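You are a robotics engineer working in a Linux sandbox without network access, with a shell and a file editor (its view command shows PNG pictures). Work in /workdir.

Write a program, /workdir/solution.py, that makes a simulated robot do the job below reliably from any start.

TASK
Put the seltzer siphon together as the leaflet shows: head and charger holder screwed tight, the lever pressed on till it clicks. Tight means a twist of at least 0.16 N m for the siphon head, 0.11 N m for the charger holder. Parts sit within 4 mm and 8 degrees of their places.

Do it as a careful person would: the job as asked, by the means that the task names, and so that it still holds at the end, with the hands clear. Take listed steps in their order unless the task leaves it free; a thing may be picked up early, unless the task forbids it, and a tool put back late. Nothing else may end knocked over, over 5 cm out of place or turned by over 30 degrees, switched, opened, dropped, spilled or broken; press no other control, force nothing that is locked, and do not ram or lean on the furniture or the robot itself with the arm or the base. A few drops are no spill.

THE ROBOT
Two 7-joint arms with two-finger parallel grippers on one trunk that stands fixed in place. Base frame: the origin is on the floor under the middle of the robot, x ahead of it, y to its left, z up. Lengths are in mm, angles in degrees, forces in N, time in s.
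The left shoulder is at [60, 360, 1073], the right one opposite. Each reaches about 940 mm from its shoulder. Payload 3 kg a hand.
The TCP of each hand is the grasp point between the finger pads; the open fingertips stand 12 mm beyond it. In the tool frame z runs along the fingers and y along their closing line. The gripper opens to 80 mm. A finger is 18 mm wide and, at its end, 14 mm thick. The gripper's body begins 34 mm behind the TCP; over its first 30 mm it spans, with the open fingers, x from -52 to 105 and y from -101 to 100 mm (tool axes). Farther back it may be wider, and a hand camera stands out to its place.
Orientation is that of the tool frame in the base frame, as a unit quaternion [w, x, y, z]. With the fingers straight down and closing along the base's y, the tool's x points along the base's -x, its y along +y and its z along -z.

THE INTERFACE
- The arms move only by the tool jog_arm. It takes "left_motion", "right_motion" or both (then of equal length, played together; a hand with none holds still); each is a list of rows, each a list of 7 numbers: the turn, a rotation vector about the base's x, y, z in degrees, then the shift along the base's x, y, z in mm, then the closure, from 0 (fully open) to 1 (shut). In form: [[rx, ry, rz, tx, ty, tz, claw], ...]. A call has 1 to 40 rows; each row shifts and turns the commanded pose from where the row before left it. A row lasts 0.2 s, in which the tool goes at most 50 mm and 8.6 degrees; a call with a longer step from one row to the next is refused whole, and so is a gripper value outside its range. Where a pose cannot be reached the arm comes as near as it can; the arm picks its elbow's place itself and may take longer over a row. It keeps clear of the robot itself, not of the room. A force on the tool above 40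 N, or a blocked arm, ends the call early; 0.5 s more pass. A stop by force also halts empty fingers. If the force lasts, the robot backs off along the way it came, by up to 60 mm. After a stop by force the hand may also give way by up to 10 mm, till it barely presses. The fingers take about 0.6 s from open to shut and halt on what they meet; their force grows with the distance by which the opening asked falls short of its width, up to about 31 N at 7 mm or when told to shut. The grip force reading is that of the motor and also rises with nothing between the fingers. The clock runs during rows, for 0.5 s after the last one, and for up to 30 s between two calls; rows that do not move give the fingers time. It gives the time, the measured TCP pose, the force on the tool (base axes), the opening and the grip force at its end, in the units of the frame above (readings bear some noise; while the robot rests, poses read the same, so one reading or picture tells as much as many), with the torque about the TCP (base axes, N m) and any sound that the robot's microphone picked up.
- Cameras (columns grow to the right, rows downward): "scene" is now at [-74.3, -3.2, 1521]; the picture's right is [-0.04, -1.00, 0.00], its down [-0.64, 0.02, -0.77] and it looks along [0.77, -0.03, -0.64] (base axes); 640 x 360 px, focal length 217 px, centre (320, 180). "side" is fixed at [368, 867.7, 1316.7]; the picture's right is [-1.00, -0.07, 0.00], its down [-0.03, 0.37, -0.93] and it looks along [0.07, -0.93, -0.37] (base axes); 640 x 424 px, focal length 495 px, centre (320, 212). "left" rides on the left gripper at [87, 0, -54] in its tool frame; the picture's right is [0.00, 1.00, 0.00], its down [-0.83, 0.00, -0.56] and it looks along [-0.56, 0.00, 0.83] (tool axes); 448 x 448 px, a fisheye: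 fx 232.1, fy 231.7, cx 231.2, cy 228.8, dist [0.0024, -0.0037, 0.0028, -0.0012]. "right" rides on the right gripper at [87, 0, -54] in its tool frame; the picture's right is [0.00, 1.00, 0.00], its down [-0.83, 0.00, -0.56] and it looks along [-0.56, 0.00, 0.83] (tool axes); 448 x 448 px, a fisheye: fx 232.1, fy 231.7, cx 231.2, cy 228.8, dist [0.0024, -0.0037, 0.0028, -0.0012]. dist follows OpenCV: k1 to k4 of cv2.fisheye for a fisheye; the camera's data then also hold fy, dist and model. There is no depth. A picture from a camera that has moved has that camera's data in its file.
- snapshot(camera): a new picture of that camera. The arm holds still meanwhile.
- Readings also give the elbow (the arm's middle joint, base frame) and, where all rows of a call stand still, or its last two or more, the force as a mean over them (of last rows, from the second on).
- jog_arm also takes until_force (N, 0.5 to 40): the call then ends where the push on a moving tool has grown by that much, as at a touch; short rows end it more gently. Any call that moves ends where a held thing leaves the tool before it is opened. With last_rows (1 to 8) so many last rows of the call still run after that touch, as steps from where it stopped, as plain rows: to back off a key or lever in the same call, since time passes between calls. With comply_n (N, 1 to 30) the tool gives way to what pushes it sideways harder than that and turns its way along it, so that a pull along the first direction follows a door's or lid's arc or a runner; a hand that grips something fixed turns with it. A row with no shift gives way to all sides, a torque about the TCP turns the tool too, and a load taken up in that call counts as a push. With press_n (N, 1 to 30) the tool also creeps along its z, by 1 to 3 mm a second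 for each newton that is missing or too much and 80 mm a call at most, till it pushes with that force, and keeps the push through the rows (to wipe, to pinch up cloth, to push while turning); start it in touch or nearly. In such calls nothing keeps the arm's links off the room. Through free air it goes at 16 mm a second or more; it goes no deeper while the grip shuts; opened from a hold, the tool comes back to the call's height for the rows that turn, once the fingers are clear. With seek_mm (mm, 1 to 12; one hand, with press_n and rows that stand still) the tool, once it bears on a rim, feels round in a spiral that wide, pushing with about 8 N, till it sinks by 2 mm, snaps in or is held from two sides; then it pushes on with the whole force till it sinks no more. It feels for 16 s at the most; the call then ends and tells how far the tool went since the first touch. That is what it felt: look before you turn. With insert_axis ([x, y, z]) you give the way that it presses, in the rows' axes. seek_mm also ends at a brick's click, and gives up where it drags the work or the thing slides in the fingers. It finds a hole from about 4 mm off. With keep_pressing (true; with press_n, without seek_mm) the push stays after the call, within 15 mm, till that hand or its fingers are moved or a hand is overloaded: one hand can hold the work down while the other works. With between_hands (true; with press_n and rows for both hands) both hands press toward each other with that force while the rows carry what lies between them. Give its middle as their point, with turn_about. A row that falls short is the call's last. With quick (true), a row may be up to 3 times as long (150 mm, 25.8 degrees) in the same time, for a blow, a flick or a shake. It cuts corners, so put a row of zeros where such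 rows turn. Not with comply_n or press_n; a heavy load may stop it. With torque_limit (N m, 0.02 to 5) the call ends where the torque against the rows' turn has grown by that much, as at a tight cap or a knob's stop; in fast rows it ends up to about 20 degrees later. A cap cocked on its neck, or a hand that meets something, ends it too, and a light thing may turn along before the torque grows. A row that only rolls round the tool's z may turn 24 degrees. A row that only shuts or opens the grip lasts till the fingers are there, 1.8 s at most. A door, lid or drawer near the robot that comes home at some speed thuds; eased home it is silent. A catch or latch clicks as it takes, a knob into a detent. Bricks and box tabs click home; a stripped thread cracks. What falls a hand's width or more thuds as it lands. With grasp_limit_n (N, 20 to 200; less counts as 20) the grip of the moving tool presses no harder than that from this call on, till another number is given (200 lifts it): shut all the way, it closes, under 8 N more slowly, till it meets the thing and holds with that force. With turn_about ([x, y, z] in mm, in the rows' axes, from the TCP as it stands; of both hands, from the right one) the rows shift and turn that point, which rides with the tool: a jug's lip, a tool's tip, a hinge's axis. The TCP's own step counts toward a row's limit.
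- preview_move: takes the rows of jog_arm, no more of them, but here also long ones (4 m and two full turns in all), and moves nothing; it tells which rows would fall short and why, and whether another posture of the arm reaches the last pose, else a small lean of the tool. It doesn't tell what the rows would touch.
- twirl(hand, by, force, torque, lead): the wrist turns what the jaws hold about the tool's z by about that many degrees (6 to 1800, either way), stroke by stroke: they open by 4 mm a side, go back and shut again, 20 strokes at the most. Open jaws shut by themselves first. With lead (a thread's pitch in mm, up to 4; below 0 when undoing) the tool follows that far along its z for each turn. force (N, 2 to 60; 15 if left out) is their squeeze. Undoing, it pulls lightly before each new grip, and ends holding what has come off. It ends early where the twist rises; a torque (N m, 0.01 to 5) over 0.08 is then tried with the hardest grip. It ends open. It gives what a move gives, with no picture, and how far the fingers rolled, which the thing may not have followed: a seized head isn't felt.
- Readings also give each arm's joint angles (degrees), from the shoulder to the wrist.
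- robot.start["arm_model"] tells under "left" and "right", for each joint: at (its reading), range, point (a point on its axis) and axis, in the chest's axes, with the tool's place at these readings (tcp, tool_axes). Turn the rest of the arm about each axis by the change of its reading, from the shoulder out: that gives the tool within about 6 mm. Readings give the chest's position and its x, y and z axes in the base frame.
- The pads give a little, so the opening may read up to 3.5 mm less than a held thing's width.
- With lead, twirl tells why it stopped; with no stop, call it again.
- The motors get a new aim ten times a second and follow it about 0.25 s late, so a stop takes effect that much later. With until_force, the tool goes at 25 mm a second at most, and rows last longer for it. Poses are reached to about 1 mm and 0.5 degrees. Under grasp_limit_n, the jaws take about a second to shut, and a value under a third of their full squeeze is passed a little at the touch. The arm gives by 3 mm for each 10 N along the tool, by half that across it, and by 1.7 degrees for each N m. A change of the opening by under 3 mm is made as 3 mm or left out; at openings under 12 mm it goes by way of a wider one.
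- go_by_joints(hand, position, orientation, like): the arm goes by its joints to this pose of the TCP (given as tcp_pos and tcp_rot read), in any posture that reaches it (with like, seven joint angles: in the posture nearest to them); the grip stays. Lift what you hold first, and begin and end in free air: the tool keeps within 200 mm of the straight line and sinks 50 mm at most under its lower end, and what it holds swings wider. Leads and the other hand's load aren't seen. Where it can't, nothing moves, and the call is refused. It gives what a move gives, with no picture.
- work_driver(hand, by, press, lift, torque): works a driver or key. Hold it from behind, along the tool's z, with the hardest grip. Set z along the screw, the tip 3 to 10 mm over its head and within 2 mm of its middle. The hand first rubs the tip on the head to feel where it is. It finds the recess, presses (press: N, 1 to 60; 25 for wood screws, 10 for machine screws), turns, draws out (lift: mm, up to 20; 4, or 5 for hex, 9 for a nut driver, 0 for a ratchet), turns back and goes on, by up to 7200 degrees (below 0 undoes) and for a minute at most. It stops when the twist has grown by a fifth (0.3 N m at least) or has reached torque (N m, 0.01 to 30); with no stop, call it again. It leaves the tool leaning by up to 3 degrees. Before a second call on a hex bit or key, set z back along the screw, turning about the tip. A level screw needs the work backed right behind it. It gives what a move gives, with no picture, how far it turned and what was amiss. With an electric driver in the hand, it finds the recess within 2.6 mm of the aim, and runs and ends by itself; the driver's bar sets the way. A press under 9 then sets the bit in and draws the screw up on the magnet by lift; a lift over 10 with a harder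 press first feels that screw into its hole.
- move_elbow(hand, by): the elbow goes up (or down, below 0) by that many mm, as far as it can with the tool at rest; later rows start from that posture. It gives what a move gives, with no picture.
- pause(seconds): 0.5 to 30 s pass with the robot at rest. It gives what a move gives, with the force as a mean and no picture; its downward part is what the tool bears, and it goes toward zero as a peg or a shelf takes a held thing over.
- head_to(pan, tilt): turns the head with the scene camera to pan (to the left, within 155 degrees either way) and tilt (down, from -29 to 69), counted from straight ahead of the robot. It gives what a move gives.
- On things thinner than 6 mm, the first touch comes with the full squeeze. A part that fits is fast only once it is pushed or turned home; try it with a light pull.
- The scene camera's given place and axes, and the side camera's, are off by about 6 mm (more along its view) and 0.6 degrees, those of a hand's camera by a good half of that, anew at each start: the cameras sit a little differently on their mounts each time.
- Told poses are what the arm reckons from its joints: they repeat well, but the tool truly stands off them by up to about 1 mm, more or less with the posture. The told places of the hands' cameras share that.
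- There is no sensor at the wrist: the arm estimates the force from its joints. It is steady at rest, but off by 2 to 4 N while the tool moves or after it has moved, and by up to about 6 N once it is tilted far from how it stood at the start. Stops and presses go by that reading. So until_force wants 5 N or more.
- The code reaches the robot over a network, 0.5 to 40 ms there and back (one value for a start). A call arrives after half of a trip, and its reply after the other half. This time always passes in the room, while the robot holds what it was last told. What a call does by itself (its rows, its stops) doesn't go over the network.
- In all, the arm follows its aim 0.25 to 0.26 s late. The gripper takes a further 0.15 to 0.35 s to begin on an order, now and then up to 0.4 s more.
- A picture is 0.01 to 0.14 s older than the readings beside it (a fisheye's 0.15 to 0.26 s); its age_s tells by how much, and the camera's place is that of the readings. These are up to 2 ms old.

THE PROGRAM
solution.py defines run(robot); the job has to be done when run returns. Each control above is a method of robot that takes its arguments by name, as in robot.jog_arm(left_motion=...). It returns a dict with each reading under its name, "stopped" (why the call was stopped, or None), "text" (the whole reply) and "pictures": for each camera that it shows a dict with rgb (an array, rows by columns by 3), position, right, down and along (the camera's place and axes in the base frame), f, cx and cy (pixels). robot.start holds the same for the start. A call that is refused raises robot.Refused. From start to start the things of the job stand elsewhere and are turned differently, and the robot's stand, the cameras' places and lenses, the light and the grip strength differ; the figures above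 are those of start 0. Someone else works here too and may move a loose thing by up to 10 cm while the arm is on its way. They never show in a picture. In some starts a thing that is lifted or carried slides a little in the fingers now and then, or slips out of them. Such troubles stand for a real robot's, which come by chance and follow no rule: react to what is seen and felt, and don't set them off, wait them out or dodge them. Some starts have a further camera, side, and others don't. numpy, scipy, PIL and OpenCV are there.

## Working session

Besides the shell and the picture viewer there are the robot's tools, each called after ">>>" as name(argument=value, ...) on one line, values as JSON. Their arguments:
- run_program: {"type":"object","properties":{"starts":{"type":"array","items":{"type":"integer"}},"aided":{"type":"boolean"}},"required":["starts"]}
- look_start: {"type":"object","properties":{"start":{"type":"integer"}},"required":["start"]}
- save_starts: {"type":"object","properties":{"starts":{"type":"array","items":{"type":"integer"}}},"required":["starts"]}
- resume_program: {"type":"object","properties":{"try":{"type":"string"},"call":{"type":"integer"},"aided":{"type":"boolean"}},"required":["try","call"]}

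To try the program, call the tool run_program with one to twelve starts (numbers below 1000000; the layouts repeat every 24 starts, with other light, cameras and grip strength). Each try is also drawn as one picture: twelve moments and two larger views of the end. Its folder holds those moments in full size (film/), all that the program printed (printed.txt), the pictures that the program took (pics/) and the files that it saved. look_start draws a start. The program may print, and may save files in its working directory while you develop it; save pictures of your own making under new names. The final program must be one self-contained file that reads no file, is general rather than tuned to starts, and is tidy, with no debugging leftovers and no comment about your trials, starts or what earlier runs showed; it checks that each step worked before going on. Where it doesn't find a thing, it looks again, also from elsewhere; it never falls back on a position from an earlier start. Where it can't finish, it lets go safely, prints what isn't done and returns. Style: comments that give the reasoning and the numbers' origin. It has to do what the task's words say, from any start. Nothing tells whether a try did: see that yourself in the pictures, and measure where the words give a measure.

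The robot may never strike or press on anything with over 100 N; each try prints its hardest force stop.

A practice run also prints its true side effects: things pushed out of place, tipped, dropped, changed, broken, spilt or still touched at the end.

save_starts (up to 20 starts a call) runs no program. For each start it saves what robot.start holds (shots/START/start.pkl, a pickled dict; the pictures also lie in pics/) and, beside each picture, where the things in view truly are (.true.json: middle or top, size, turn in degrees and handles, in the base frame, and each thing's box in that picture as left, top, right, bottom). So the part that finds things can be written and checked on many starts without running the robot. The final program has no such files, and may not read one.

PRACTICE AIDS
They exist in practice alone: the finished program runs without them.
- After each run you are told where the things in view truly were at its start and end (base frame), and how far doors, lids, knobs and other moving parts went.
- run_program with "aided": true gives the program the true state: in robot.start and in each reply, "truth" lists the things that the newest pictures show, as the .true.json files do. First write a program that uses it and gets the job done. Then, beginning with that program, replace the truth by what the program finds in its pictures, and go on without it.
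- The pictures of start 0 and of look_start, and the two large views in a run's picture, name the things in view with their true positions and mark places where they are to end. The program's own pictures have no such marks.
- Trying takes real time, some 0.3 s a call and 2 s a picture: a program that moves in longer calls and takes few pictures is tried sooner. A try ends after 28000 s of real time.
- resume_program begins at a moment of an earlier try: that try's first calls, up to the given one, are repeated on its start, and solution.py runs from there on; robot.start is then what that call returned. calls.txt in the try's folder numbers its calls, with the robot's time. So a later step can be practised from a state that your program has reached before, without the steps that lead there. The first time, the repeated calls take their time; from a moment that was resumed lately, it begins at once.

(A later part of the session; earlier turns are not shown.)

>>> run_program(starts=[105,114,19,120,121,122,123,124,125,126], aided=true)

```text
start 105: the program ran to its end; ended at 605 s after 276 calls; force stops 0; side effects: none; picture: runs/036_start105/film.png
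truly, at the start (base frame, mm): siphon body middle [613.0, 20.0, 819.0], turned 87.0 degrees; neck sleeve middle [884.0, 193.0, 779.0], turned -100.0 degrees; red seal middle [685.0, 70.0, 752.0], turned -87.0 degrees; riser tube middle [875.0, 138.0, 825.0], turned -100.0 degrees; soda charger middle [735.0, -68.0, 762.0], turned -179.0 degrees; siphon head middle [765.0, -149.0, 762.0], turned 96.0 degrees; siphon lever middle [681.0, -40.0, 738.0], turned 75.0 degrees; charger holder middle [646.0, -170.0, 746.0], turned -37.0 degrees; gold-rimmed coupe middle [735.0, 355.0, 774.0], turned -90.0 degrees; gold-rimmed coupe middle [635.0, 450.0, 774.0], turned -90.0 degrees; drying peg middle [685.0, 70.0, 743.0], turned -87.0 degrees; gold-rimmed coupe middle [735.0, 450.0, 774.0], turned -90.0 degrees
truly, at the end (base frame, mm): siphon body middle [599.0, 198.0, 819.0], turned 87.0 degrees; neck sleeve middle [599.0, 197.0, 882.0], turned -94.0 degrees; red seal middle [659.0, 128.0, 732.0], turned -75.0 degrees; riser tube middle [874.0, 139.0, 825.0], turned -100.0 degrees; soda charger middle [735.0, -68.0, 762.0], turned -179.0 degrees; siphon head middle [765.0, -149.0, 762.0], turned 96.0 degrees; siphon lever middle [681.0, -40.0, 738.0], turned 75.0 degrees; charger holder middle [646.0, -170.0, 746.0], turned -37.0 degrees; gold-rimmed coupe middle [635.0, 450.0, 774.0], turned -90.0 degrees; gold-rimmed coupe middle [635.0, 545.0, 774.0], turned -90.0 degrees; gold-rimmed coupe middle [735.0, 355.0, 774.0], turned -90.0 degrees; gold-rimmed coupe middle [735.0, 450.0, 774.0], turned -90.0 degrees; gold-rimmed coupe middle [735.0, 545.0, 774.0], turned -90.0 degrees; dark shelf ring middle [660.0, -600.0, 747.0], turned -90.0 degrees; shelf rest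 middle [660.0, -600.0, 736.0], turned -90.0 degrees
seal: the right hand didn't arrive: stopped in row 10 (right hand): the held thing left the tool; the commanded pose is now the measured one
seal: the fingers didn't close on the seal as they should
seal: the fingers didn't close on the seal as they should
seal: the fingers didn't close on the seal as they should
seal: the fingers didn't close on the seal as they should
seal: the fingers didn't close on the seal as they should
seal: the fingers didn't close on the seal as they should
Not done: lay the seal on; push the riser tube in; set the head on; screw the head tight; press the lever on; put the charger in; set the holder on; screw the holder tight; see that all sits in its place

start 114: the program ran to its end; ended at 725 s after 372 calls; force stops 0; side effects: none; picture: runs/036_start114/film.png
truly, at the start (base frame, mm): siphon body middle [658.0, 66.0, 819.0], turned 74.0 degrees; neck sleeve middle [812.0, 189.0, 779.0], turned -80.0 degrees; red seal middle [738.0, 145.0, 752.0], turned -104.0 degrees; riser tube middle [822.0, 135.0, 825.0], turned -80.0 degrees; soda charger middle [775.0, 17.0, 762.0], turned -93.0 degrees; siphon head middle [697.0, -264.0, 762.0], turned 176.0 degrees; siphon lever middle [730.0, -132.0, 738.0], turned -171.0 degrees; charger holder middle [809.0, -60.0, 746.0], turned 70.0 degrees; drying peg middle [738.0, 145.0, 743.0], turned -104.0 degrees
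truly, at the end (base frame, mm): siphon body middle [620.0, 17.0, 819.0], turned 73.0 degrees; neck sleeve middle [621.0, 17.0, 882.0], turned -84.0 degrees; red seal middle [619.0, 16.0, 914.0], turned -114.0 degrees; riser tube middle [619.0, 16.0, 846.0], turned -104.0 degrees; soda charger middle [585.0, -2.0, 950.0], turned 179.0 degrees; siphon head middle [599.0, 27.0, 928.0], turned 119.0 degrees; siphon lever middle [630.0, -2.0, 959.0], turned 118.0 degrees; charger holder middle [585.0, -2.0, 962.0], turned -28.0 degrees; gold-rimmed coupe middle [635.0, 550.0, 774.0], turned -90.0 degrees; dark shelf ring middle [660.0, -500.0, 747.0], turned -90.0 degrees; gold-rimmed coupe middle [735.0, 455.0, 774.0], turned -90.0 degrees; shelf rest middle [660.0, -500.0, 736.0], turned -90.0 degrees; gold-rimmed coupe middle [735.0, 550.0, 774.0], turned -90.0 degrees; gold-rimmed coupe middle [635.0, 645.0, 774.0], turned -90.0 degrees
holder: the holder isn't where it was
The siphon is put together.

start 19: the program ran to its end; ended at 655 s after 348 calls; force stops 0; side effects: none; picture: runs/036_start19/film.png
truly, at the start (base frame, mm): siphon body middle [766.0, -73.0, 819.0], turned -71.0 degrees; neck sleeve middle [825.0, 164.0, 779.0], turned -95.0 degrees; red seal middle [683.0, 36.0, 752.0], turned -65.0 degrees; riser tube middle [821.0, 109.0, 825.0], turned -95.0 degrees; soda charger middle [756.0, 0.0, 762.0], turned -44.0 degrees; siphon head middle [783.0, -221.0, 762.0], turned -50.0 degrees; siphon lever middle [586.0, -20.0, 738.0], turned -65.0 degrees; charger holder middle [877.0, -224.0, 746.0], turned -104.0 degrees; drying peg middle [683.0, 36.0, 743.0], turned -65.0 degrees; drying block middle [820.0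, 109.0, 750.0], turned -95.0 degrees; gold-rimmed coupe middle [735.0, 455.0, 774.0], turned -90.0 degrees; dark shelf ring middle [660.0, -500.0, 747.0], turned -90.0 degrees; shelf rest middle [660.0, -500.0, 736.0], turned -90.0 degrees
truly, at the end (base frame, mm): siphon body middle [596.0, 142.0, 819.0], turned -76.0 degrees; neck sleeve middle [596.0, 142.0, 882.0], turned -91.0 degrees; red seal middle [596.0, 142.0, 914.0], turned -58.0 degrees; riser tube middle [597.0, 142.0, 846.0], turned -93.0 degrees; soda charger middle [626.0, 168.0, 950.0], turned -67.0 degrees; siphon head middle [619.0, 137.0, 928.0], turned -49.0 degrees; siphon lever middle [582.0, 158.0, 959.0], turned -49.0 degrees; charger holder middle [626.0, 168.0, 962.0], turned -158.0 degrees; gold-rimmed coupe middle [635.0, 550.0, 774.0], turned -90.0 degrees; dark shelf ring middle [660.0, -500.0, 747.0], turned -90.0 degrees; gold-rimmed coupe middle [735.0, 455.0, 774.0], turned -90.0 degrees; shelf rest middle [660.0, -500.0, 736.0], turned -90.0 degrees; gold-rimmed coupe middle [735.0, 550.0, 774.0], turned -90.0 degrees; gold-rimmed coupe middle [635.0, 645.0, 774.0], turned -90.0 degrees
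The siphon is put together.

start 120: the program ran to its end; ended at 696 s after 372 calls; force stops 0; side effects: none; picture: runs/036_start120/film.png
truly, at the start (base frame, mm): siphon body middle [806.0, -127.0, 819.0], turned 88.0 degrees; neck sleeve middle [830.0, 164.0, 779.0], turned -88.0 degrees; red seal middle [718.0, -38.0, 752.0], turned -102.0 degrees; riser tube middle [831.0, 109.0, 825.0], turned -88.0 degrees; soda charger middle [701.0, 162.0, 762.0], turned -98.0 degrees; siphon head middle [845.0, -272.0, 762.0], turned 6.0 degrees; siphon lever middle [708.0, -306.0, 738.0], turned -167.0 degrees; charger holder middle [841.0, -32.0, 746.0], turned 176.0 degrees; gold-rimmed coupe middle [785.0, 305.0, 774.0], turned -90.0 degrees; drying block middle [831.0, 109.0, 750.0], turned -88.0 degrees; drying peg middle [718.0, -38.0, 743.0], turned -102.0 degrees; gold-rimmed coupe middle [685.0, 400.0, 774.0], turned -90.0 degrees; gold-rimmed coupe middle [785.0, 400.0, 774.0], turned -90.0 degrees
truly, at the end (base frame, mm): siphon body middle [648.0, 81.0, 819.0], turned 131.0 degrees; neck sleeve middle [648.0, 82.0, 882.0], turned -78.0 degrees; red seal middle [648.0, 81.0, 914.0], turned -100.0 degrees; riser tube middle [648.0, 81.0, 846.0], turned -78.0 degrees; soda charger middle [633.0, 117.0, 950.0], turned -97.0 degrees; siphon head middle [660.0, 101.0, 928.0], turned 23.0 degrees; siphon lever middle [629.0, 72.0, 959.0], turned 24.0 degrees; charger holder middle [633.0, 117.0, 962.0], turned -84.0 degrees; gold-rimmed coupe middle [685.0, 400.0, 774.0], turned -90.0 degrees; gold-rimmed coupe middle [685.0, 495.0, 774.0], turned -90.0 degrees; gold-rimmed coupe middle [785.0, 400.0, 774.0], turned -90.0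 degrees; gold-rimmed coupe middle [785.0, 305.0, 774.0], turned -90.0 degrees; gold-rimmed coupe middle [785.0, 495.0, 774.0], turned -90.0 degrees
The siphon is put together.

start 121: the program ran to its end; ended at 695 s after 357 calls; force stops 0; side effects: none; picture: runs/036_start121/film.png
truly, at the start (base frame, mm): siphon body middle [680.0, 179.0, 819.0], turned -62.0 degrees; neck sleeve middle [824.0, 194.0, 779.0], turned -81.0 degrees; red seal middle [607.0, 28.0, 752.0], turned -105.0 degrees; riser tube middle [832.0, 139.0, 825.0], turned -81.0 degrees; soda charger middle [782.0, -88.0, 762.0], turned -5.0 degrees; siphon head middle [728.0, -274.0, 762.0], turned 157.0 degrees; siphon lever middle [875.0, -193.0, 738.0], turned -82.0 degrees; charger holder middle [777.0, -379.0, 746.0], turned -56.0 degrees; gold-rimmed coupe middle [735.0, 355.0, 774.0], turned -90.0 degrees; gold-rimmed coupe middle [635.0, 450.0, 774.0], turned -90.0 degrees; gold-rimmed coupe middle [735.0, 450.0, 774.0], turned -90.0 degrees; gold-rimmed coupe middle [635.0, 545.0, 774.0], turned -90.0 degrees; gold-rimmed coupe middle [835.0, 450.0, 774.0], turned -90.0 degrees; gold-rimmed coupe middle [735.0, 545.0, 774.0], turned -90.0 degrees; drying block middle [832.0, 139.0, 750.0], turned -81.0 degrees; drying peg middle [607.0, 28.0, 743.0], turned -105.0 degrees
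truly, at the end (base frame, mm): siphon body middle [600.0, -79.0, 819.0], turned -73.0 degrees; neck sleeve middle [600.0, -80.0, 882.0], turned -73.0 degrees; red seal middle [600.0, -79.0, 914.0], turned -128.0 degrees; riser tube middle [601.0, -79.0, 846.0], turned -105.0 degrees; soda charger middle [570.0, -105.0, 950.0], turned 65.0 degrees; siphon head middle [577.0, -74.0, 928.0], turned 130.0 degrees; siphon lever middle [613.0, -96.0, 959.0], turned 129.0 degrees; charger holder middle [570.0, -105.0, 962.0], turned 169.0 degrees; gold-rimmed coupe middle [635.0, 450.0, 774.0], turned -90.0 degrees; gold-rimmed coupe middle [635.0, 545.0, 774.0], turned -90.0 degrees; gold-rimmed coupe middle [735.0, 355.0, 774.0], turned -90.0 degrees; gold-rimmed coupe middle [735.0, 450.0, 774.0], turned -90.0 degrees; gold-rimmed coupe middle [735.0, 545.0, 774.0], turned -90.0 degrees; dark shelf ring middle [660.0, -600.0, 747.0], turned -90.0 degrees; shelf rest middle [660.0, -600.0, 736.0], turned -90.0 degrees
The siphon is put together.

start 122: the program ran to its end; ended at 695 s after 361 calls; force stops 0; side effects: none; picture: runs/036_start122/film.png
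truly, at the start (base frame, mm): siphon body middle [597.0, -19.0, 819.0], turned -67.0 degrees; neck sleeve middle [845.0, 64.0, 779.0], turned -102.0 degrees; red seal middle [726.0, 55.0, 752.0], turned -76.0 degrees; riser tube middle [835.0, 9.0, 825.0], turned -102.0 degrees; soda charger middle [676.0, -172.0, 762.0], turned -17.0 degrees; siphon head middle [724.0, -83.0, 762.0], turned -166.0 degrees; siphon lever middle [817.0, -146.0, 738.0], turned 74.0 degrees; charger holder middle [788.0, -219.0, 746.0], turned 162.0 degrees; gold-rimmed coupe middle [735.0, 305.0, 774.0], turned -90.0 degrees; gold-rimmed coupe middle [635.0, 400.0, 774.0], turned -90.0 degrees; gold-rimmed coupe middle [735.0, 400.0, 774.0], turned -90.0 degrees
truly, at the end (base frame, mm): siphon body middle [599.0, -20.0, 819.0], turned -69.0 degrees; neck sleeve middle [598.0, -20.0, 882.0], turned -101.0 degrees; red seal middle [599.0, -20.0, 914.0], turned -16.0 degrees; riser tube middle [599.0, -20.0, 846.0], turned -102.0 degrees; soda charger middle [611.0, -58.0, 950.0], turned -13.0 degrees; siphon head middle [585.0, -39.0, 928.0], turned -163.0 degrees; siphon lever middle [619.0, -14.0, 959.0], turned -163.0 degrees; charger holder middle [611.0, -58.0, 962.0], turned -103.0 degrees; gold-rimmed coupe middle [635.0, 400.0, 774.0], turned -90.0 degrees; gold-rimmed coupe middle [635.0, 495.0, 774.0], turned -90.0 degrees; gold-rimmed coupe middle [735.0, 400.0, 774.0], turned -90.0 degrees; gold-rimmed coupe middle [735.0, 495.0, 774.0], turned -90.0 degrees; gold-rimmed coupe middle [735.0, 305.0, 774.0], turned -90.0 degrees
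head: the head isn't where it was
The siphon is put together.

start 123: the program ran to its end; ended at 942 s after 462 calls; force stops 0; side effects: none; picture: runs/036_start123/film.png
truly, at the start (base frame, mm): siphon body middle [609.0, 140.0, 819.0], turned 47.0 degrees; neck sleeve middle [815.0, 179.0, 779.0], turned -112.0 degrees; red seal middle [632.0, -2.0, 752.0], turned -83.0 degrees; riser tube middle [796.0, 127.0, 825.0], turned -112.0 degrees; soda charger middle [880.0, -133.0, 762.0], turned 17.0 degrees; siphon head middle [718.0, -53.0, 762.0], turned 93.0 degrees; siphon lever middle [752.0, -198.0, 738.0], turned 179.0 degrees; charger holder middle [747.0, -333.0, 746.0], turned -111.0 degrees; gold-rimmed coupe middle [735.0, 355.0, 774.0], turned -90.0 degrees; drying peg middle [632.0, -2.0, 743.0], turned -83.0 degrees; gold-rimmed coupe middle [635.0, 450.0, 774.0], turned -90.0 degrees; drying block middle [795.0, 128.0, 750.0], turned -112.0 degrees
truly, at the end (base frame, mm): siphon body middle [608.0, 139.0, 819.0], turned 47.0 degrees; neck sleeve middle [608.0, 139.0, 882.0], turned -109.0 degrees; red seal middle [608.0, 139.0, 914.0], turned -80.0 degrees; riser tube middle [608.0, 140.0, 846.0], turned -116.0 degrees; soda charger middle [880.0, -133.0, 762.0], turned 17.0 degrees; siphon head middle [591.0, 155.0, 928.0], turned 103.0 degrees; siphon lever middle [770.0, 2.0, 738.0], turned 83.0 degrees; charger holder middle [747.0, -333.0, 746.0], turned -111.0 degrees; gold-rimmed coupe middle [635.0, 450.0, 774.0], turned -90.0 degrees; gold-rimmed coupe middle [635.0, 545.0, 774.0], turned -90.0 degrees; gold-rimmed coupe middle [735.0, 355.0, 774.0], turned -90.0 degrees; gold-rimmed coupe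 middle [735.0, 450.0, 774.0], turned -90.0 degrees; gold-rimmed coupe middle [735.0, 545.0, 774.0], turned -90.0 degrees; dark shelf ring middle [660.0, -600.0, 747.0], turned -90.0 degrees; shelf rest middle [660.0, -600.0, 736.0], turned -90.0 degrees
lever: the right hand didn't arrive: stopped in row 14 (right hand): the held thing left the tool; the commanded pose is now the measured one
lever: no hand can put the lever on
lever: no hand can put the lever on
lever: no hand can put the lever on
lever: no hand can put the lever on
lever: no hand can put the lever on
lever: no hand can put the lever on
Not done: press the lever on; put the charger in; set the holder on; screw the holder tight; see that all sits in its place

start 124: the program ran to its end; ended at 849 s after 440 calls; force stops 0; side effects: none; picture: runs/036_start124/film.png
truly, at the start (base frame, mm): siphon body middle [752.0, -95.0, 819.0], turned 120.0 degrees; neck sleeve middle [854.0, 127.0, 779.0], turned -106.0 degrees; red seal middle [646.0, 36.0, 752.0], turned -121.0 degrees; riser tube middle [839.0, 74.0, 825.0], turned -106.0 degrees; soda charger middle [580.0, -49.0, 762.0], turned 50.0 degrees; siphon head middle [779.0, -313.0, 762.0], turned -134.0 degrees; siphon lever middle [599.0, -270.0, 738.0], turned 10.0 degrees; charger holder middle [601.0, -121.0, 746.0], turned -49.0 degrees; gold-rimmed coupe middle [735.0, 305.0, 774.0], turned -90.0 degrees; gold-rimmed coupe middle [635.0, 400.0, 774.0], turned -90.0 degrees
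truly, at the end (base frame, mm): siphon body middle [599.0, 138.0, 819.0], turned 118.0 degrees; neck sleeve middle [600.0, 138.0, 882.0], turned -131.0 degrees; red seal middle [599.0, 138.0, 914.0], turned -139.0 degrees; riser tube middle [599.0, 138.0, 847.0], turned -108.0 degrees; soda charger middle [632.0, 117.0, 950.0], turned 94.0 degrees; siphon head middle [600.0, 114.0, 928.0], turned -122.0 degrees; siphon lever middle [610.0, 156.0, 959.0], turned -121.0 degrees; charger holder middle [632.0, 117.0, 962.0], turned -47.0 degrees; gold-rimmed coupe middle [635.0, 400.0, 774.0], turned -90.0 degrees; gold-rimmed coupe middle [635.0, 495.0, 774.0], turned -90.0 degrees; gold-rimmed coupe middle [735.0, 400.0, 774.0], turned -90.0 degrees; gold-rimmed coupe middle [735.0, 305.0, 774.0], turned -90.0 degrees; gold-rimmed coupe middle [735.0, 495.0, 774.0], turned -90.0 degrees
charger: the right hand didn't arrive: stopped in row 9 (right hand): the held thing left the tool; the commanded pose is now the measured one
holder: the holder isn't where it was
The siphon is put together.

start 125: the program ran to its end; ended at 644 s after 336 calls; force stops 0; side effects: none; picture: runs/036_start125/film.png
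truly, at the start (base frame, mm): siphon body middle [765.0, -4.0, 819.0], turned -49.0 degrees; neck sleeve middle [766.0, 212.0, 779.0], turned -67.0 degrees; red seal middle [662.0, 47.0, 752.0], turned -117.0 degrees; riser tube middle [788.0, 162.0, 825.0], turned -67.0 degrees; soda charger middle [823.0, -91.0, 762.0], turned -166.0 degrees; siphon head middle [651.0, -91.0, 762.0], turned -178.0 degrees; siphon lever middle [687.0, 147.0, 738.0], turned -61.0 degrees; charger holder middle [765.0, -147.0, 746.0], turned -75.0 degrees; gold-rimmed coupe middle [735.0, 405.0, 774.0], turned -90.0 degrees; gold-rimmed coupe middle [635.0, 500.0, 774.0], turned -90.0 degrees; drying peg middle [662.0, 47.0, 743.0], turned -117.0 degrees
truly, at the end (base frame, mm): siphon body middle [620.0, -17.0, 819.0], turned -54.0 degrees; neck sleeve middle [621.0, -17.0, 882.0], turned -59.0 degrees; red seal middle [619.0, -16.0, 914.0], turned -142.0 degrees; riser tube middle [620.0, -16.0, 846.0], turned -26.0 degrees; siphon head middle [598.0, -8.0, 928.0], turned 123.0 degrees; siphon lever middle [632.0, -35.0, 959.0], turned 124.0 degrees; charger holder middle [587.0, -39.0, 962.0], turned -125.0 degrees; gold-rimmed coupe middle [635.0, 500.0, 774.0], turned -90.0 degrees; gold-rimmed coupe middle [735.0, 405.0, 774.0], turned -90.0 degrees; gold-rimmed coupe middle [635.0, 595.0, 774.0], turned -90.0 degrees; gold-rimmed coupe middle [735.0, 500.0, 774.0], turned -90.0 degrees; dark shelf ring middle [660.0, -550.0, 747.0], turned -90.0 degrees; shelf rest middle [660.0, -550.0, 736.0], turned -90.0 degrees; gold-rimmed coupe middle [735.0, 595.0, 774.0], turned -90.0 degrees
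The siphon is put together.

start 126: the program ran to its end; ended at 803 s after 414 calls; force stops 0; side effects: none; picture: runs/036_start126/film.png
truly, at the start (base frame, mm): siphon body middle [805.0, -63.0, 819.0], turned -105.0 degrees; neck sleeve middle [813.0, 153.0, 779.0], turned -94.0 degrees; red seal middle [736.0, 56.0, 752.0], turned -104.0 degrees; riser tube middle [810.0, 98.0, 825.0], turned -94.0 degrees; soda charger middle [671.0, -74.0, 762.0], turned 125.0 degrees; siphon head middle [776.0, -308.0, 762.0], turned 43.0 degrees; siphon lever middle [655.0, 6.0, 738.0], turned 177.0 degrees; charger holder middle [696.0, -141.0, 746.0], turned -9.0 degrees; gold-rimmed coupe middle [735.0, 355.0, 774.0], turned -90.0 degrees; gold-rimmed coupe middle [635.0, 450.0, 774.0], turned -90.0 degrees; gold-rimmed coupe middle [735.0, 450.0, 774.0], turned -90.0 degrees
truly, at the end (base frame, mm): siphon body middle [597.0, 176.0, 819.0], turned -110.0 degrees; neck sleeve middle [597.0, 176.0, 882.0], turned -91.0 degrees; red seal middle [596.0, 176.0, 914.0], turned -95.0 degrees; riser tube middle [597.0, 175.0, 846.0], turned -92.0 degrees; soda charger middle [569.0, 204.0, 950.0], turned 152.0 degrees; siphon head middle [601.0, 200.0, 928.0], turned 46.0 degrees; siphon lever middle [583.0, 161.0, 959.0], turned 46.0 degrees; charger holder middle [569.0, 204.0, 962.0], turned -75.0 degrees; gold-rimmed coupe middle [635.0, 450.0, 774.0], turned -90.0 degrees; gold-rimmed coupe middle [635.0, 545.0, 774.0], turned -90.0 degrees; gold-rimmed coupe middle [735.0, 355.0, 774.0], turned -90.0 degrees; gold-rimmed coupe middle [735.0, 450.0, 774.0], turned -90.0 degrees; gold-rimmed coupe middle [735.0, 545.0, 774.0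], turned -90.0 degrees; dark shelf ring middle [660.0, -600.0, 747.0], turned -90.0 degrees; shelf rest middle [660.0, -600.0, 736.0], turned -90.0 degrees
lever: the right hand didn't arrive: stopped in row 7 (right hand): the held thing left the tool; the commanded pose is now the measured one
charger: the right hand didn't arrive: it fell short
The siphon is put together.
```

```bash
cd /workdir; wc -l src/*.py; cd dev; python3 sum.py 036 105 123 126
```

```text
    88 src/a_base.py
   175 src/b_shapes.py
   282 src/c_vision.py
   176 src/d_find.py
   342 src/e_arm.py
   205 src/f_bench.py
   758 src/g_job.py
  2026 total
start105 |bot:l v |sle:l v30.7 |sea:r !c70(r stopped in row 10 (right hand): the held thing left the tool; the commanded pose is now the measured one thud F [1.4, -0.8, 0.8]) <c70 the right hand didn't arrive: stopped in row 10 (right hand): the held thing left the tool; the commanded pose is now the measured one> |bot:r v853.8 |sea:r <c115 the fingers didn't close on the seal as they should> |sea:r <c146 the fingers didn't close on the seal as they should> |sea:l <c178 the fingers didn't close on the seal as they should> |sea:r <c209 the fingers didn't close on the seal as they should> |sea:l <c241 the fingers didn't close on the seal as they should> |sea:r <c273 the fingers didn't close on the seal as they should> <c276 done: lay the seal on; push the riser tube in; set the head on; screw the head tight; press the lever on; put the charger in; set the holder on; screw the holder tight; see that all sits in its place> t605 real 513 cpu 100
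start123 |sle:l v31.7 |sea:l v10.4 |tub:l v-0.1 |hea:r v6.9 540[0.0,0.01,-0.04,0.06,-0.02,0.1,0.01,-0.01] 718[0.04,0.34,0.7,-0.05] |lev:r !c202(r stopped in row 14 (right hand): the held thing left the tool; the commanded pose is now the measured one F [0.5, 0.9, -1.0]) <c202 the right hand didn't arrive: stopped in row 14 (right hand): the held thing left the tool; the commanded pose is now the measured one> <c247 no hand can put the lever on> <c290 no hand can put the lever on> <c333 no hand can put the lever on> <c376 no hand can put the lever on> <c419 no hand can put the lever on> <c462 no hand can put the lever on> <c462 done: press the lever on; put the charger in; set the holder on; screw the holder tight; see that all sits in its place> t942 real 1009 cpu 126
start126 |bot:r v |sle:l v30.2 |sea:r v11.0 |tub:l v1.3 |hea:r v6.3 724[-0.16,0.15,0.54,-0.11] |lev:r !c205(r stopped in row 7 (right hand): the held thing left the tool; the commanded pose is now the measured one F [1.8, -1.1, -1.2]) <c205 the right hand didn't arrive: stopped in row 7 (right hand): the held thing left the tool; the commanded pose is now the measured one> |lev:r slid(k50 1 -0 -7 -0 -8 -6) v-2.1 !c250(r None F [0.6, -1.9, -0.6] ['right hand out of reach, approached as far as the arm can: row 3 (row 3: the arm is stretched; short by 6.0 mm and 0.0 degrees)']) !c254(r None F [3.0, -0.3, -2.2] ['right hand out of reach, approached as far as the arm can: row 3 (row 3: the arm is stretched; short by 30.0 mm and 1.0 degrees)']) <c254 the right hand didn't arrive: it fell short> |cha:l slid(k71 0 -1 -14 -2 -0 0) v-0.1 |hol:r v5.4 727[-0.18,0.21,-0.2] t803 real 1168 cpu 72
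```

```bash
cd /workdir; cat src/a_base.py src/b_shapes.py
```

```text
"""Puts the seltzer siphon together: sleeve, seal, riser tube, head, lever, charger, holder.

Every part has a small solid model. The hand cameras find the parts by colour, and the
outlines of the models are then fitted to the edges in the pictures. Grasps and ways are
chosen by playing them through on a model of the arms. One hand brings a part while the
other watches from the side; for screwing, the other hand holds the bottle.
Lengths are in mm and angles in degrees; a pose is a 4 x 4 matrix.
"""
import contextlib
import itertools
import math
import operator
from typing import NamedTuple

import cv2
import numpy as np
from scipy import ndimage
from scipy.spatial import KDTree
from scipy.spatial.distance import cdist
from scipy.spatial.transform import Rotation

HANDS = ("left", "right")
OTHER = {"left": "right", "right": "left"}
SIDE = {"left": 1, "right": -1}
SHOULDERS = {hand: np.array([60.0, 360.0 * SIDE[hand], 1073.0]) for hand in HANDS}
TABLE = 730.0  # height of the bench top
UP = np.array([0.0, 0.0, 1.0])


class Trouble(Exception):
    """A step did not work out; it may after a new look."""


# ---------------------------------------------------------------------------- poses

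def shift(x=0.0, y=0.0, z=0.0):
    pose = np.eye(4)
    pose[:3, 3] = x, y, z
    return pose


def turn(x=0.0, y=0.0, z=0.0):
    """The pose that turns by this rotation vector."""
    pose = np.eye(4)
    pose[:3, :3] = cv2.Rodrigues(np.radians([x, y, z]))[0]
    return pose


def inverse(pose):
    return np.linalg.inv(pose)


def carried(pose, points):
    """Points (or one point) of the pose's own frame, in the outer frame."""
    return np.asarray(points, float) @ pose[:3, :3].T + pose[:3, 3]


def wrapped(angle):
    return (angle + 180) % 360 - 180


def heading(vector):
    return math.degrees(math.atan2(vector[1], vector[0]))


def lean(pose):
    """How far the pose's z axis is off the vertical."""
    return math.degrees(math.acos(np.clip(pose[2, 2], -1, 1)))


def length(vectors):
    return np.linalg.norm(vectors, axis=-1)


def unit(vectors):
    return vectors / (length(vectors)[..., None] + 1e-12)


def turn_between(first, second):
    """The rotation vector, in base axes, that leads from one pose to another."""
    change = second[..., :3, :3] @ np.swapaxes(first[..., :3, :3], -1, -2)
    return Rotation.from_matrix(change).as_rotvec(degrees=True)


def tool_pose(point, yaw=0.0, tilt=0.0):
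    """Fingers down, then swung by tilt toward the heading yaw. The camera trails behind."""
    return shift(*point) @ turn(z=yaw) @ turn(y=180 - tilt)


# ---------------------------------------------------------------------------- shapes

GREY, BLACK, BLUE, RED, BRASS, WOOD = range(6)


class Solid:
    """A polygon (counterclockwise) spun round z or, if a width is given, drawn out along y.

    It carries samples of its edges with the normals of the two faces that meet there. Seen
    from a camera, a sample is on the outline if only one of the two faces the camera.
    """
    FACETS = 48  # the outline of a round piece is then right to 0.2 % of its radius
    CELL = 0.25

    def __init__(self, stuff, polygon, pose=np.eye(4), width=None):
        self.stuff, self.pose, self.width = stuff, pose, width
        self.undo = inverse(pose)
        corners = np.array(polygon, float)
        self.low = corners.min(0) - 1
        cells = np.round((corners - self.low) / self.CELL).astype(np.int32)
        if width is None:
            cells[corners[:, 0] == 0, 0] = 0
        section = np.zeros(cells.max(0)[::-1] + 5, np.uint8)
        # Shrunk by half a millimetre, so that a ray that grazes the solid passes.
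        self.section = cv2.erode(cv2.fillPoly(section, [cells], 1), np.ones((5, 5))) > 0
        sides = np.roll(corners, -1, 0) - corners
        normals = unit(sides[:, ::-1] * [1, -1])
        rows = []
        for corner, side, after, before in zip(corners, sides, normals, np.roll(normals, 1, 0)):
            sharp = before @ side < 0 and before @ after < 0.8
            in_bore = width is None and min(before[0], after[0]) < -0.1
            along = corner + self.spread(length(side))[:, None] * side
            sampler = self.spun if width is None else self.drawn
            rows += sampler(corner, along, unit(side), before, after, (sharp, in_bore, 0))
        rows = np.vstack([np.hstack(np.broadcast_arrays(*row)) for row in rows]).reshape(-1, 5, 3)
        self.marks = rows[:, 4, :2] > 0
        self.samples = rows[:, :4] @ pose[:3, :3].T  # point, tangent and the two normals
        self.samples[:, 0] += pose[:3, 3]

    @staticmethod
    def spread(span):
        count = math.ceil(span / 2.5)
        return (np.arange(count) + 0.5) / count

    def spun(self, corner, along, tangent, before, after, marks):
        def ring(pair, count, phase=0.0):
            angle = (np.arange(count) + phase) * 2 * np.pi / count
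            return np.c_[pair[0] * np.cos(angle), pair[0] * np.sin(angle), np.full(count, pair[1])]

        n = self.FACETS
        rows = [(ring(point, n), ring(tangent, n), ring(after, n, -0.5), ring(after, n, 0.5), 0)
                for point in along if point[0] > 0]
        if corner[0] > 0:
            n = 4 * math.ceil(corner[0] * 0.8)
            rows.append((ring(corner, n), ring((1, 0), n, n / 4), ring(before, n), ring(after, n),
                         marks))
        return rows

    def drawn(self, corner, along, tangent, before, after, marks):
        def lifted(pairs, y=0.0):
            return np.insert(np.atleast_2d(pairs), 1, 0.0, axis=1) + np.outer(y, (0, 1, 0))

        across = (self.spread(self.width) - 0.5) * self.width
        rows = [(lifted(corner, across), (0, 1, 0), lifted(before), lifted(after), marks)]
        rows += [(lifted(point, across[1::2]), (0, 1, 0), lifted(after), lifted(after), 0)
                 for point in along[1::2]]
        return rows + [(lifted(along, end * self.width / 2), lifted(tangent), lifted(after),
                        (0, end, 0), (1, 0, 0)) for end in (-1, 1)]

    def holds(self, points):
        x, y, z = carried(self.undo, points).T
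        flat = np.c_[np.hypot(x, y) if self.width is None else x, z]
        cell = np.clip(((flat - self.low) / self.CELL + 0.5).astype(int), 0,
                       np.array(self.section.shape[::-1]) - 1)
        inside = self.section[cell[:, 1], cell[:, 0]]
        return inside if self.width is None else inside & (abs(y) < self.width / 2 - 0.5)


class Shape:
    def __init__(self, *solids, trusted=None):
        self.solids = solids
        samples = np.concatenate([solid.samples for solid in solids])
        self.low, self.high = samples[:, 0].min(0), samples[:, 0].max(0)
        self.middle, self.top = (self.low + self.high) / 2, self.high * UP
        mixed = np.random.default_rng(0).permutation(len(samples))  # any first few are then fair
        if trusted:
            mixed = mixed[trusted(samples[mixed, 0])]
        self.samples, self.points = samples[mixed], samples[mixed, 0]
        self.sharp, self.in_bore = np.concatenate([solid.marks for solid in solids])[mixed].T
        self.stuff = np.concatenate([[solid.stuff] * len(solid.marks) for solid in solids])[mixed]

    def hides(self, points, eye):
        """Which of the points have this shape between them and the eye (all in its frame)."""
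        rays = unit(eye - points) + 1e-9
        # Only the stretch of a ray inside the bounding box is walked, in steps of 1.2 mm.
        cuts = np.sort([(self.low - points) / rays, (self.high - points) / rays], axis=0)
        enter = np.maximum(cuts[0].max(1), 0)
        leave = np.minimum(cuts[1].min(1), length(eye - points))
        steps = np.arange(0.6, length(self.high - self.low), 1.2)
        ray, step = np.nonzero(steps < (leave - enter)[:, None])
        probes = points[ray] + rays[ray] * (enter[ray] + steps[step])[:, None]
        hidden = np.zeros(len(points), bool)
        for solid in self.solids if len(ray) else ():
            hidden[ray[solid.holds(probes)]] = True
        return hidden


def rod(radius, low, high, bore=0.0):
    return [(bore, low), (radius, low), (radius, high), (bore, high)]


# The sizes are measured on the parts. Each has its origin on its axis, at the end that
# points down in the finished siphon. The head has its spout along x and its socket along y;
# the lever's bar points along -x, so on the siphon both are turned alike, as in the leaflet.
SOCKET = 39.6
SHAPES = {
    "bottle": Shape(
        Solid(BLUE, [(0, 0), (31, 0), (31, 122.5), (29.7, 131.5), (27.2, 140), (17, 156), (0, 156)]),
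        Solid(GREY, rod(17, 156, 177.6, 14.3))),
    "sleeve": Shape(
        Solid(GREY, [(8.4, 0), (12.75, 0), (12.75, 55), (16.5, 55), (16.5, 59), (8.4, 59)])),
    "seal": Shape(Solid(RED, rod(16, 0, 5, 5.5))),
    "tube": Shape(
        Solid(GREY, [(0, 0), (4, 0), (4, 159.5), (13.6, 159.5), (13.6, 162), (5.9, 162),
                     (5.9, 177.6), (0, 177.6)])),
    "head": Shape(
        Solid(BLACK, rod(24, 1.3, 15, 22)),
        Solid(GREY, [(18, 0), (23.6, 0), (23.8, 15), (23, 37), (20.5, 45.8), (14, 53.6), (0, 53.6),
                     (0, 15), (18, 15)]),
        Solid(BRASS, rod(3.4, 53.6, 63.5)),
        Solid(BRASS, [(0, 17.3), (11.9, 17.3), (11.9, 49.2), (10, 49.2), (10, 22), (0, 22)],
              shift(y=SOCKET)),
        Solid(GREY, rod(4.1, 20, 47), shift(z=37) @ turn(y=90)),
        Solid(GREY, rod(4.3, 0, 23.5), shift(46, 0, 37) @ turn(y=146))),
    "lever": Shape(
        Solid(BLACK, [(0, 0), (9.5, 0), (9.5, 13), (7.4, 16.8), (0, 16.8)]),
        Solid(BLACK, [(-51, 0.8), (-7, 0.8), (-7, 10.2), (-51, 10.2)], width=12.2)),
    "charger": Shape(
        Solid(BRASS, [(0, 0), (4.1, 0), (4.1, 8.5), (8.8, 19), (8.8, 57), (7, 61.5), (4, 64.2),
                      (0, 65)])),
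    "holder": Shape(
        Solid(BLACK, [(13.4, 0), (15.6, 0), (15.6, 49), (11, 57), (0, 57), (0, 52), (13.4, 47)])),
    "rack": Shape(Solid(WOOD, [(-85, 0), (85, 0), (85, 40), (-85, 40)], width=50)),
    "peg": Shape(Solid(WOOD, [(0, 0), (20, 0), (20, 6), (9, 6), (9, 20), (4, 20), (4, 27), (0, 27)])),
}
# A finger, with x outward from the face of its pad and z as in the tool frame. Only the
# outer part of the black pad has edges that show against any background.
FINGER = Shape(
    Solid(BLACK, [(0, -4.8), (9, -4.8), (9, 10), (0, 10)], width=18.4),
    Solid(GREY, [(9.2, 10), (9.2, -8), (17, -21), (17, -40), (25, -40), (25, -21), (14, -4),
                 (14, 10)], width=18),
    trusted=lambda points: abs(points[:, 0] - 6) < 3.1)
# The gripper's body, as far as it can get into a camera's way.
PALM = Shape(Solid(GREY, [(-22, -105), (22, -105), (22, -33), (-22, -33)], width=204))


class Body:
    """A thing with a pose: in the base frame or, while a hand has it, in that tool's frame."""

    def __init__(self, shape, pose, hand=None):
        self.shape, self.pose, self.hand = shape, pose, hand

    @property
    def middle(self):
        return carried(self.pose, self.shape.middle)

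    def covers(self, point):
        """Whether the point lies over or under the body, or within 8 mm of that."""
        return length(carried(self.pose, self.shape.points)[:, :2] - point[:2]).min() < 8


def cloud(bodies):
    return np.vstack([np.empty((0, 3))]
                     + [carried(body.pose, body.shape.points[:900]) for body in bodies])
```

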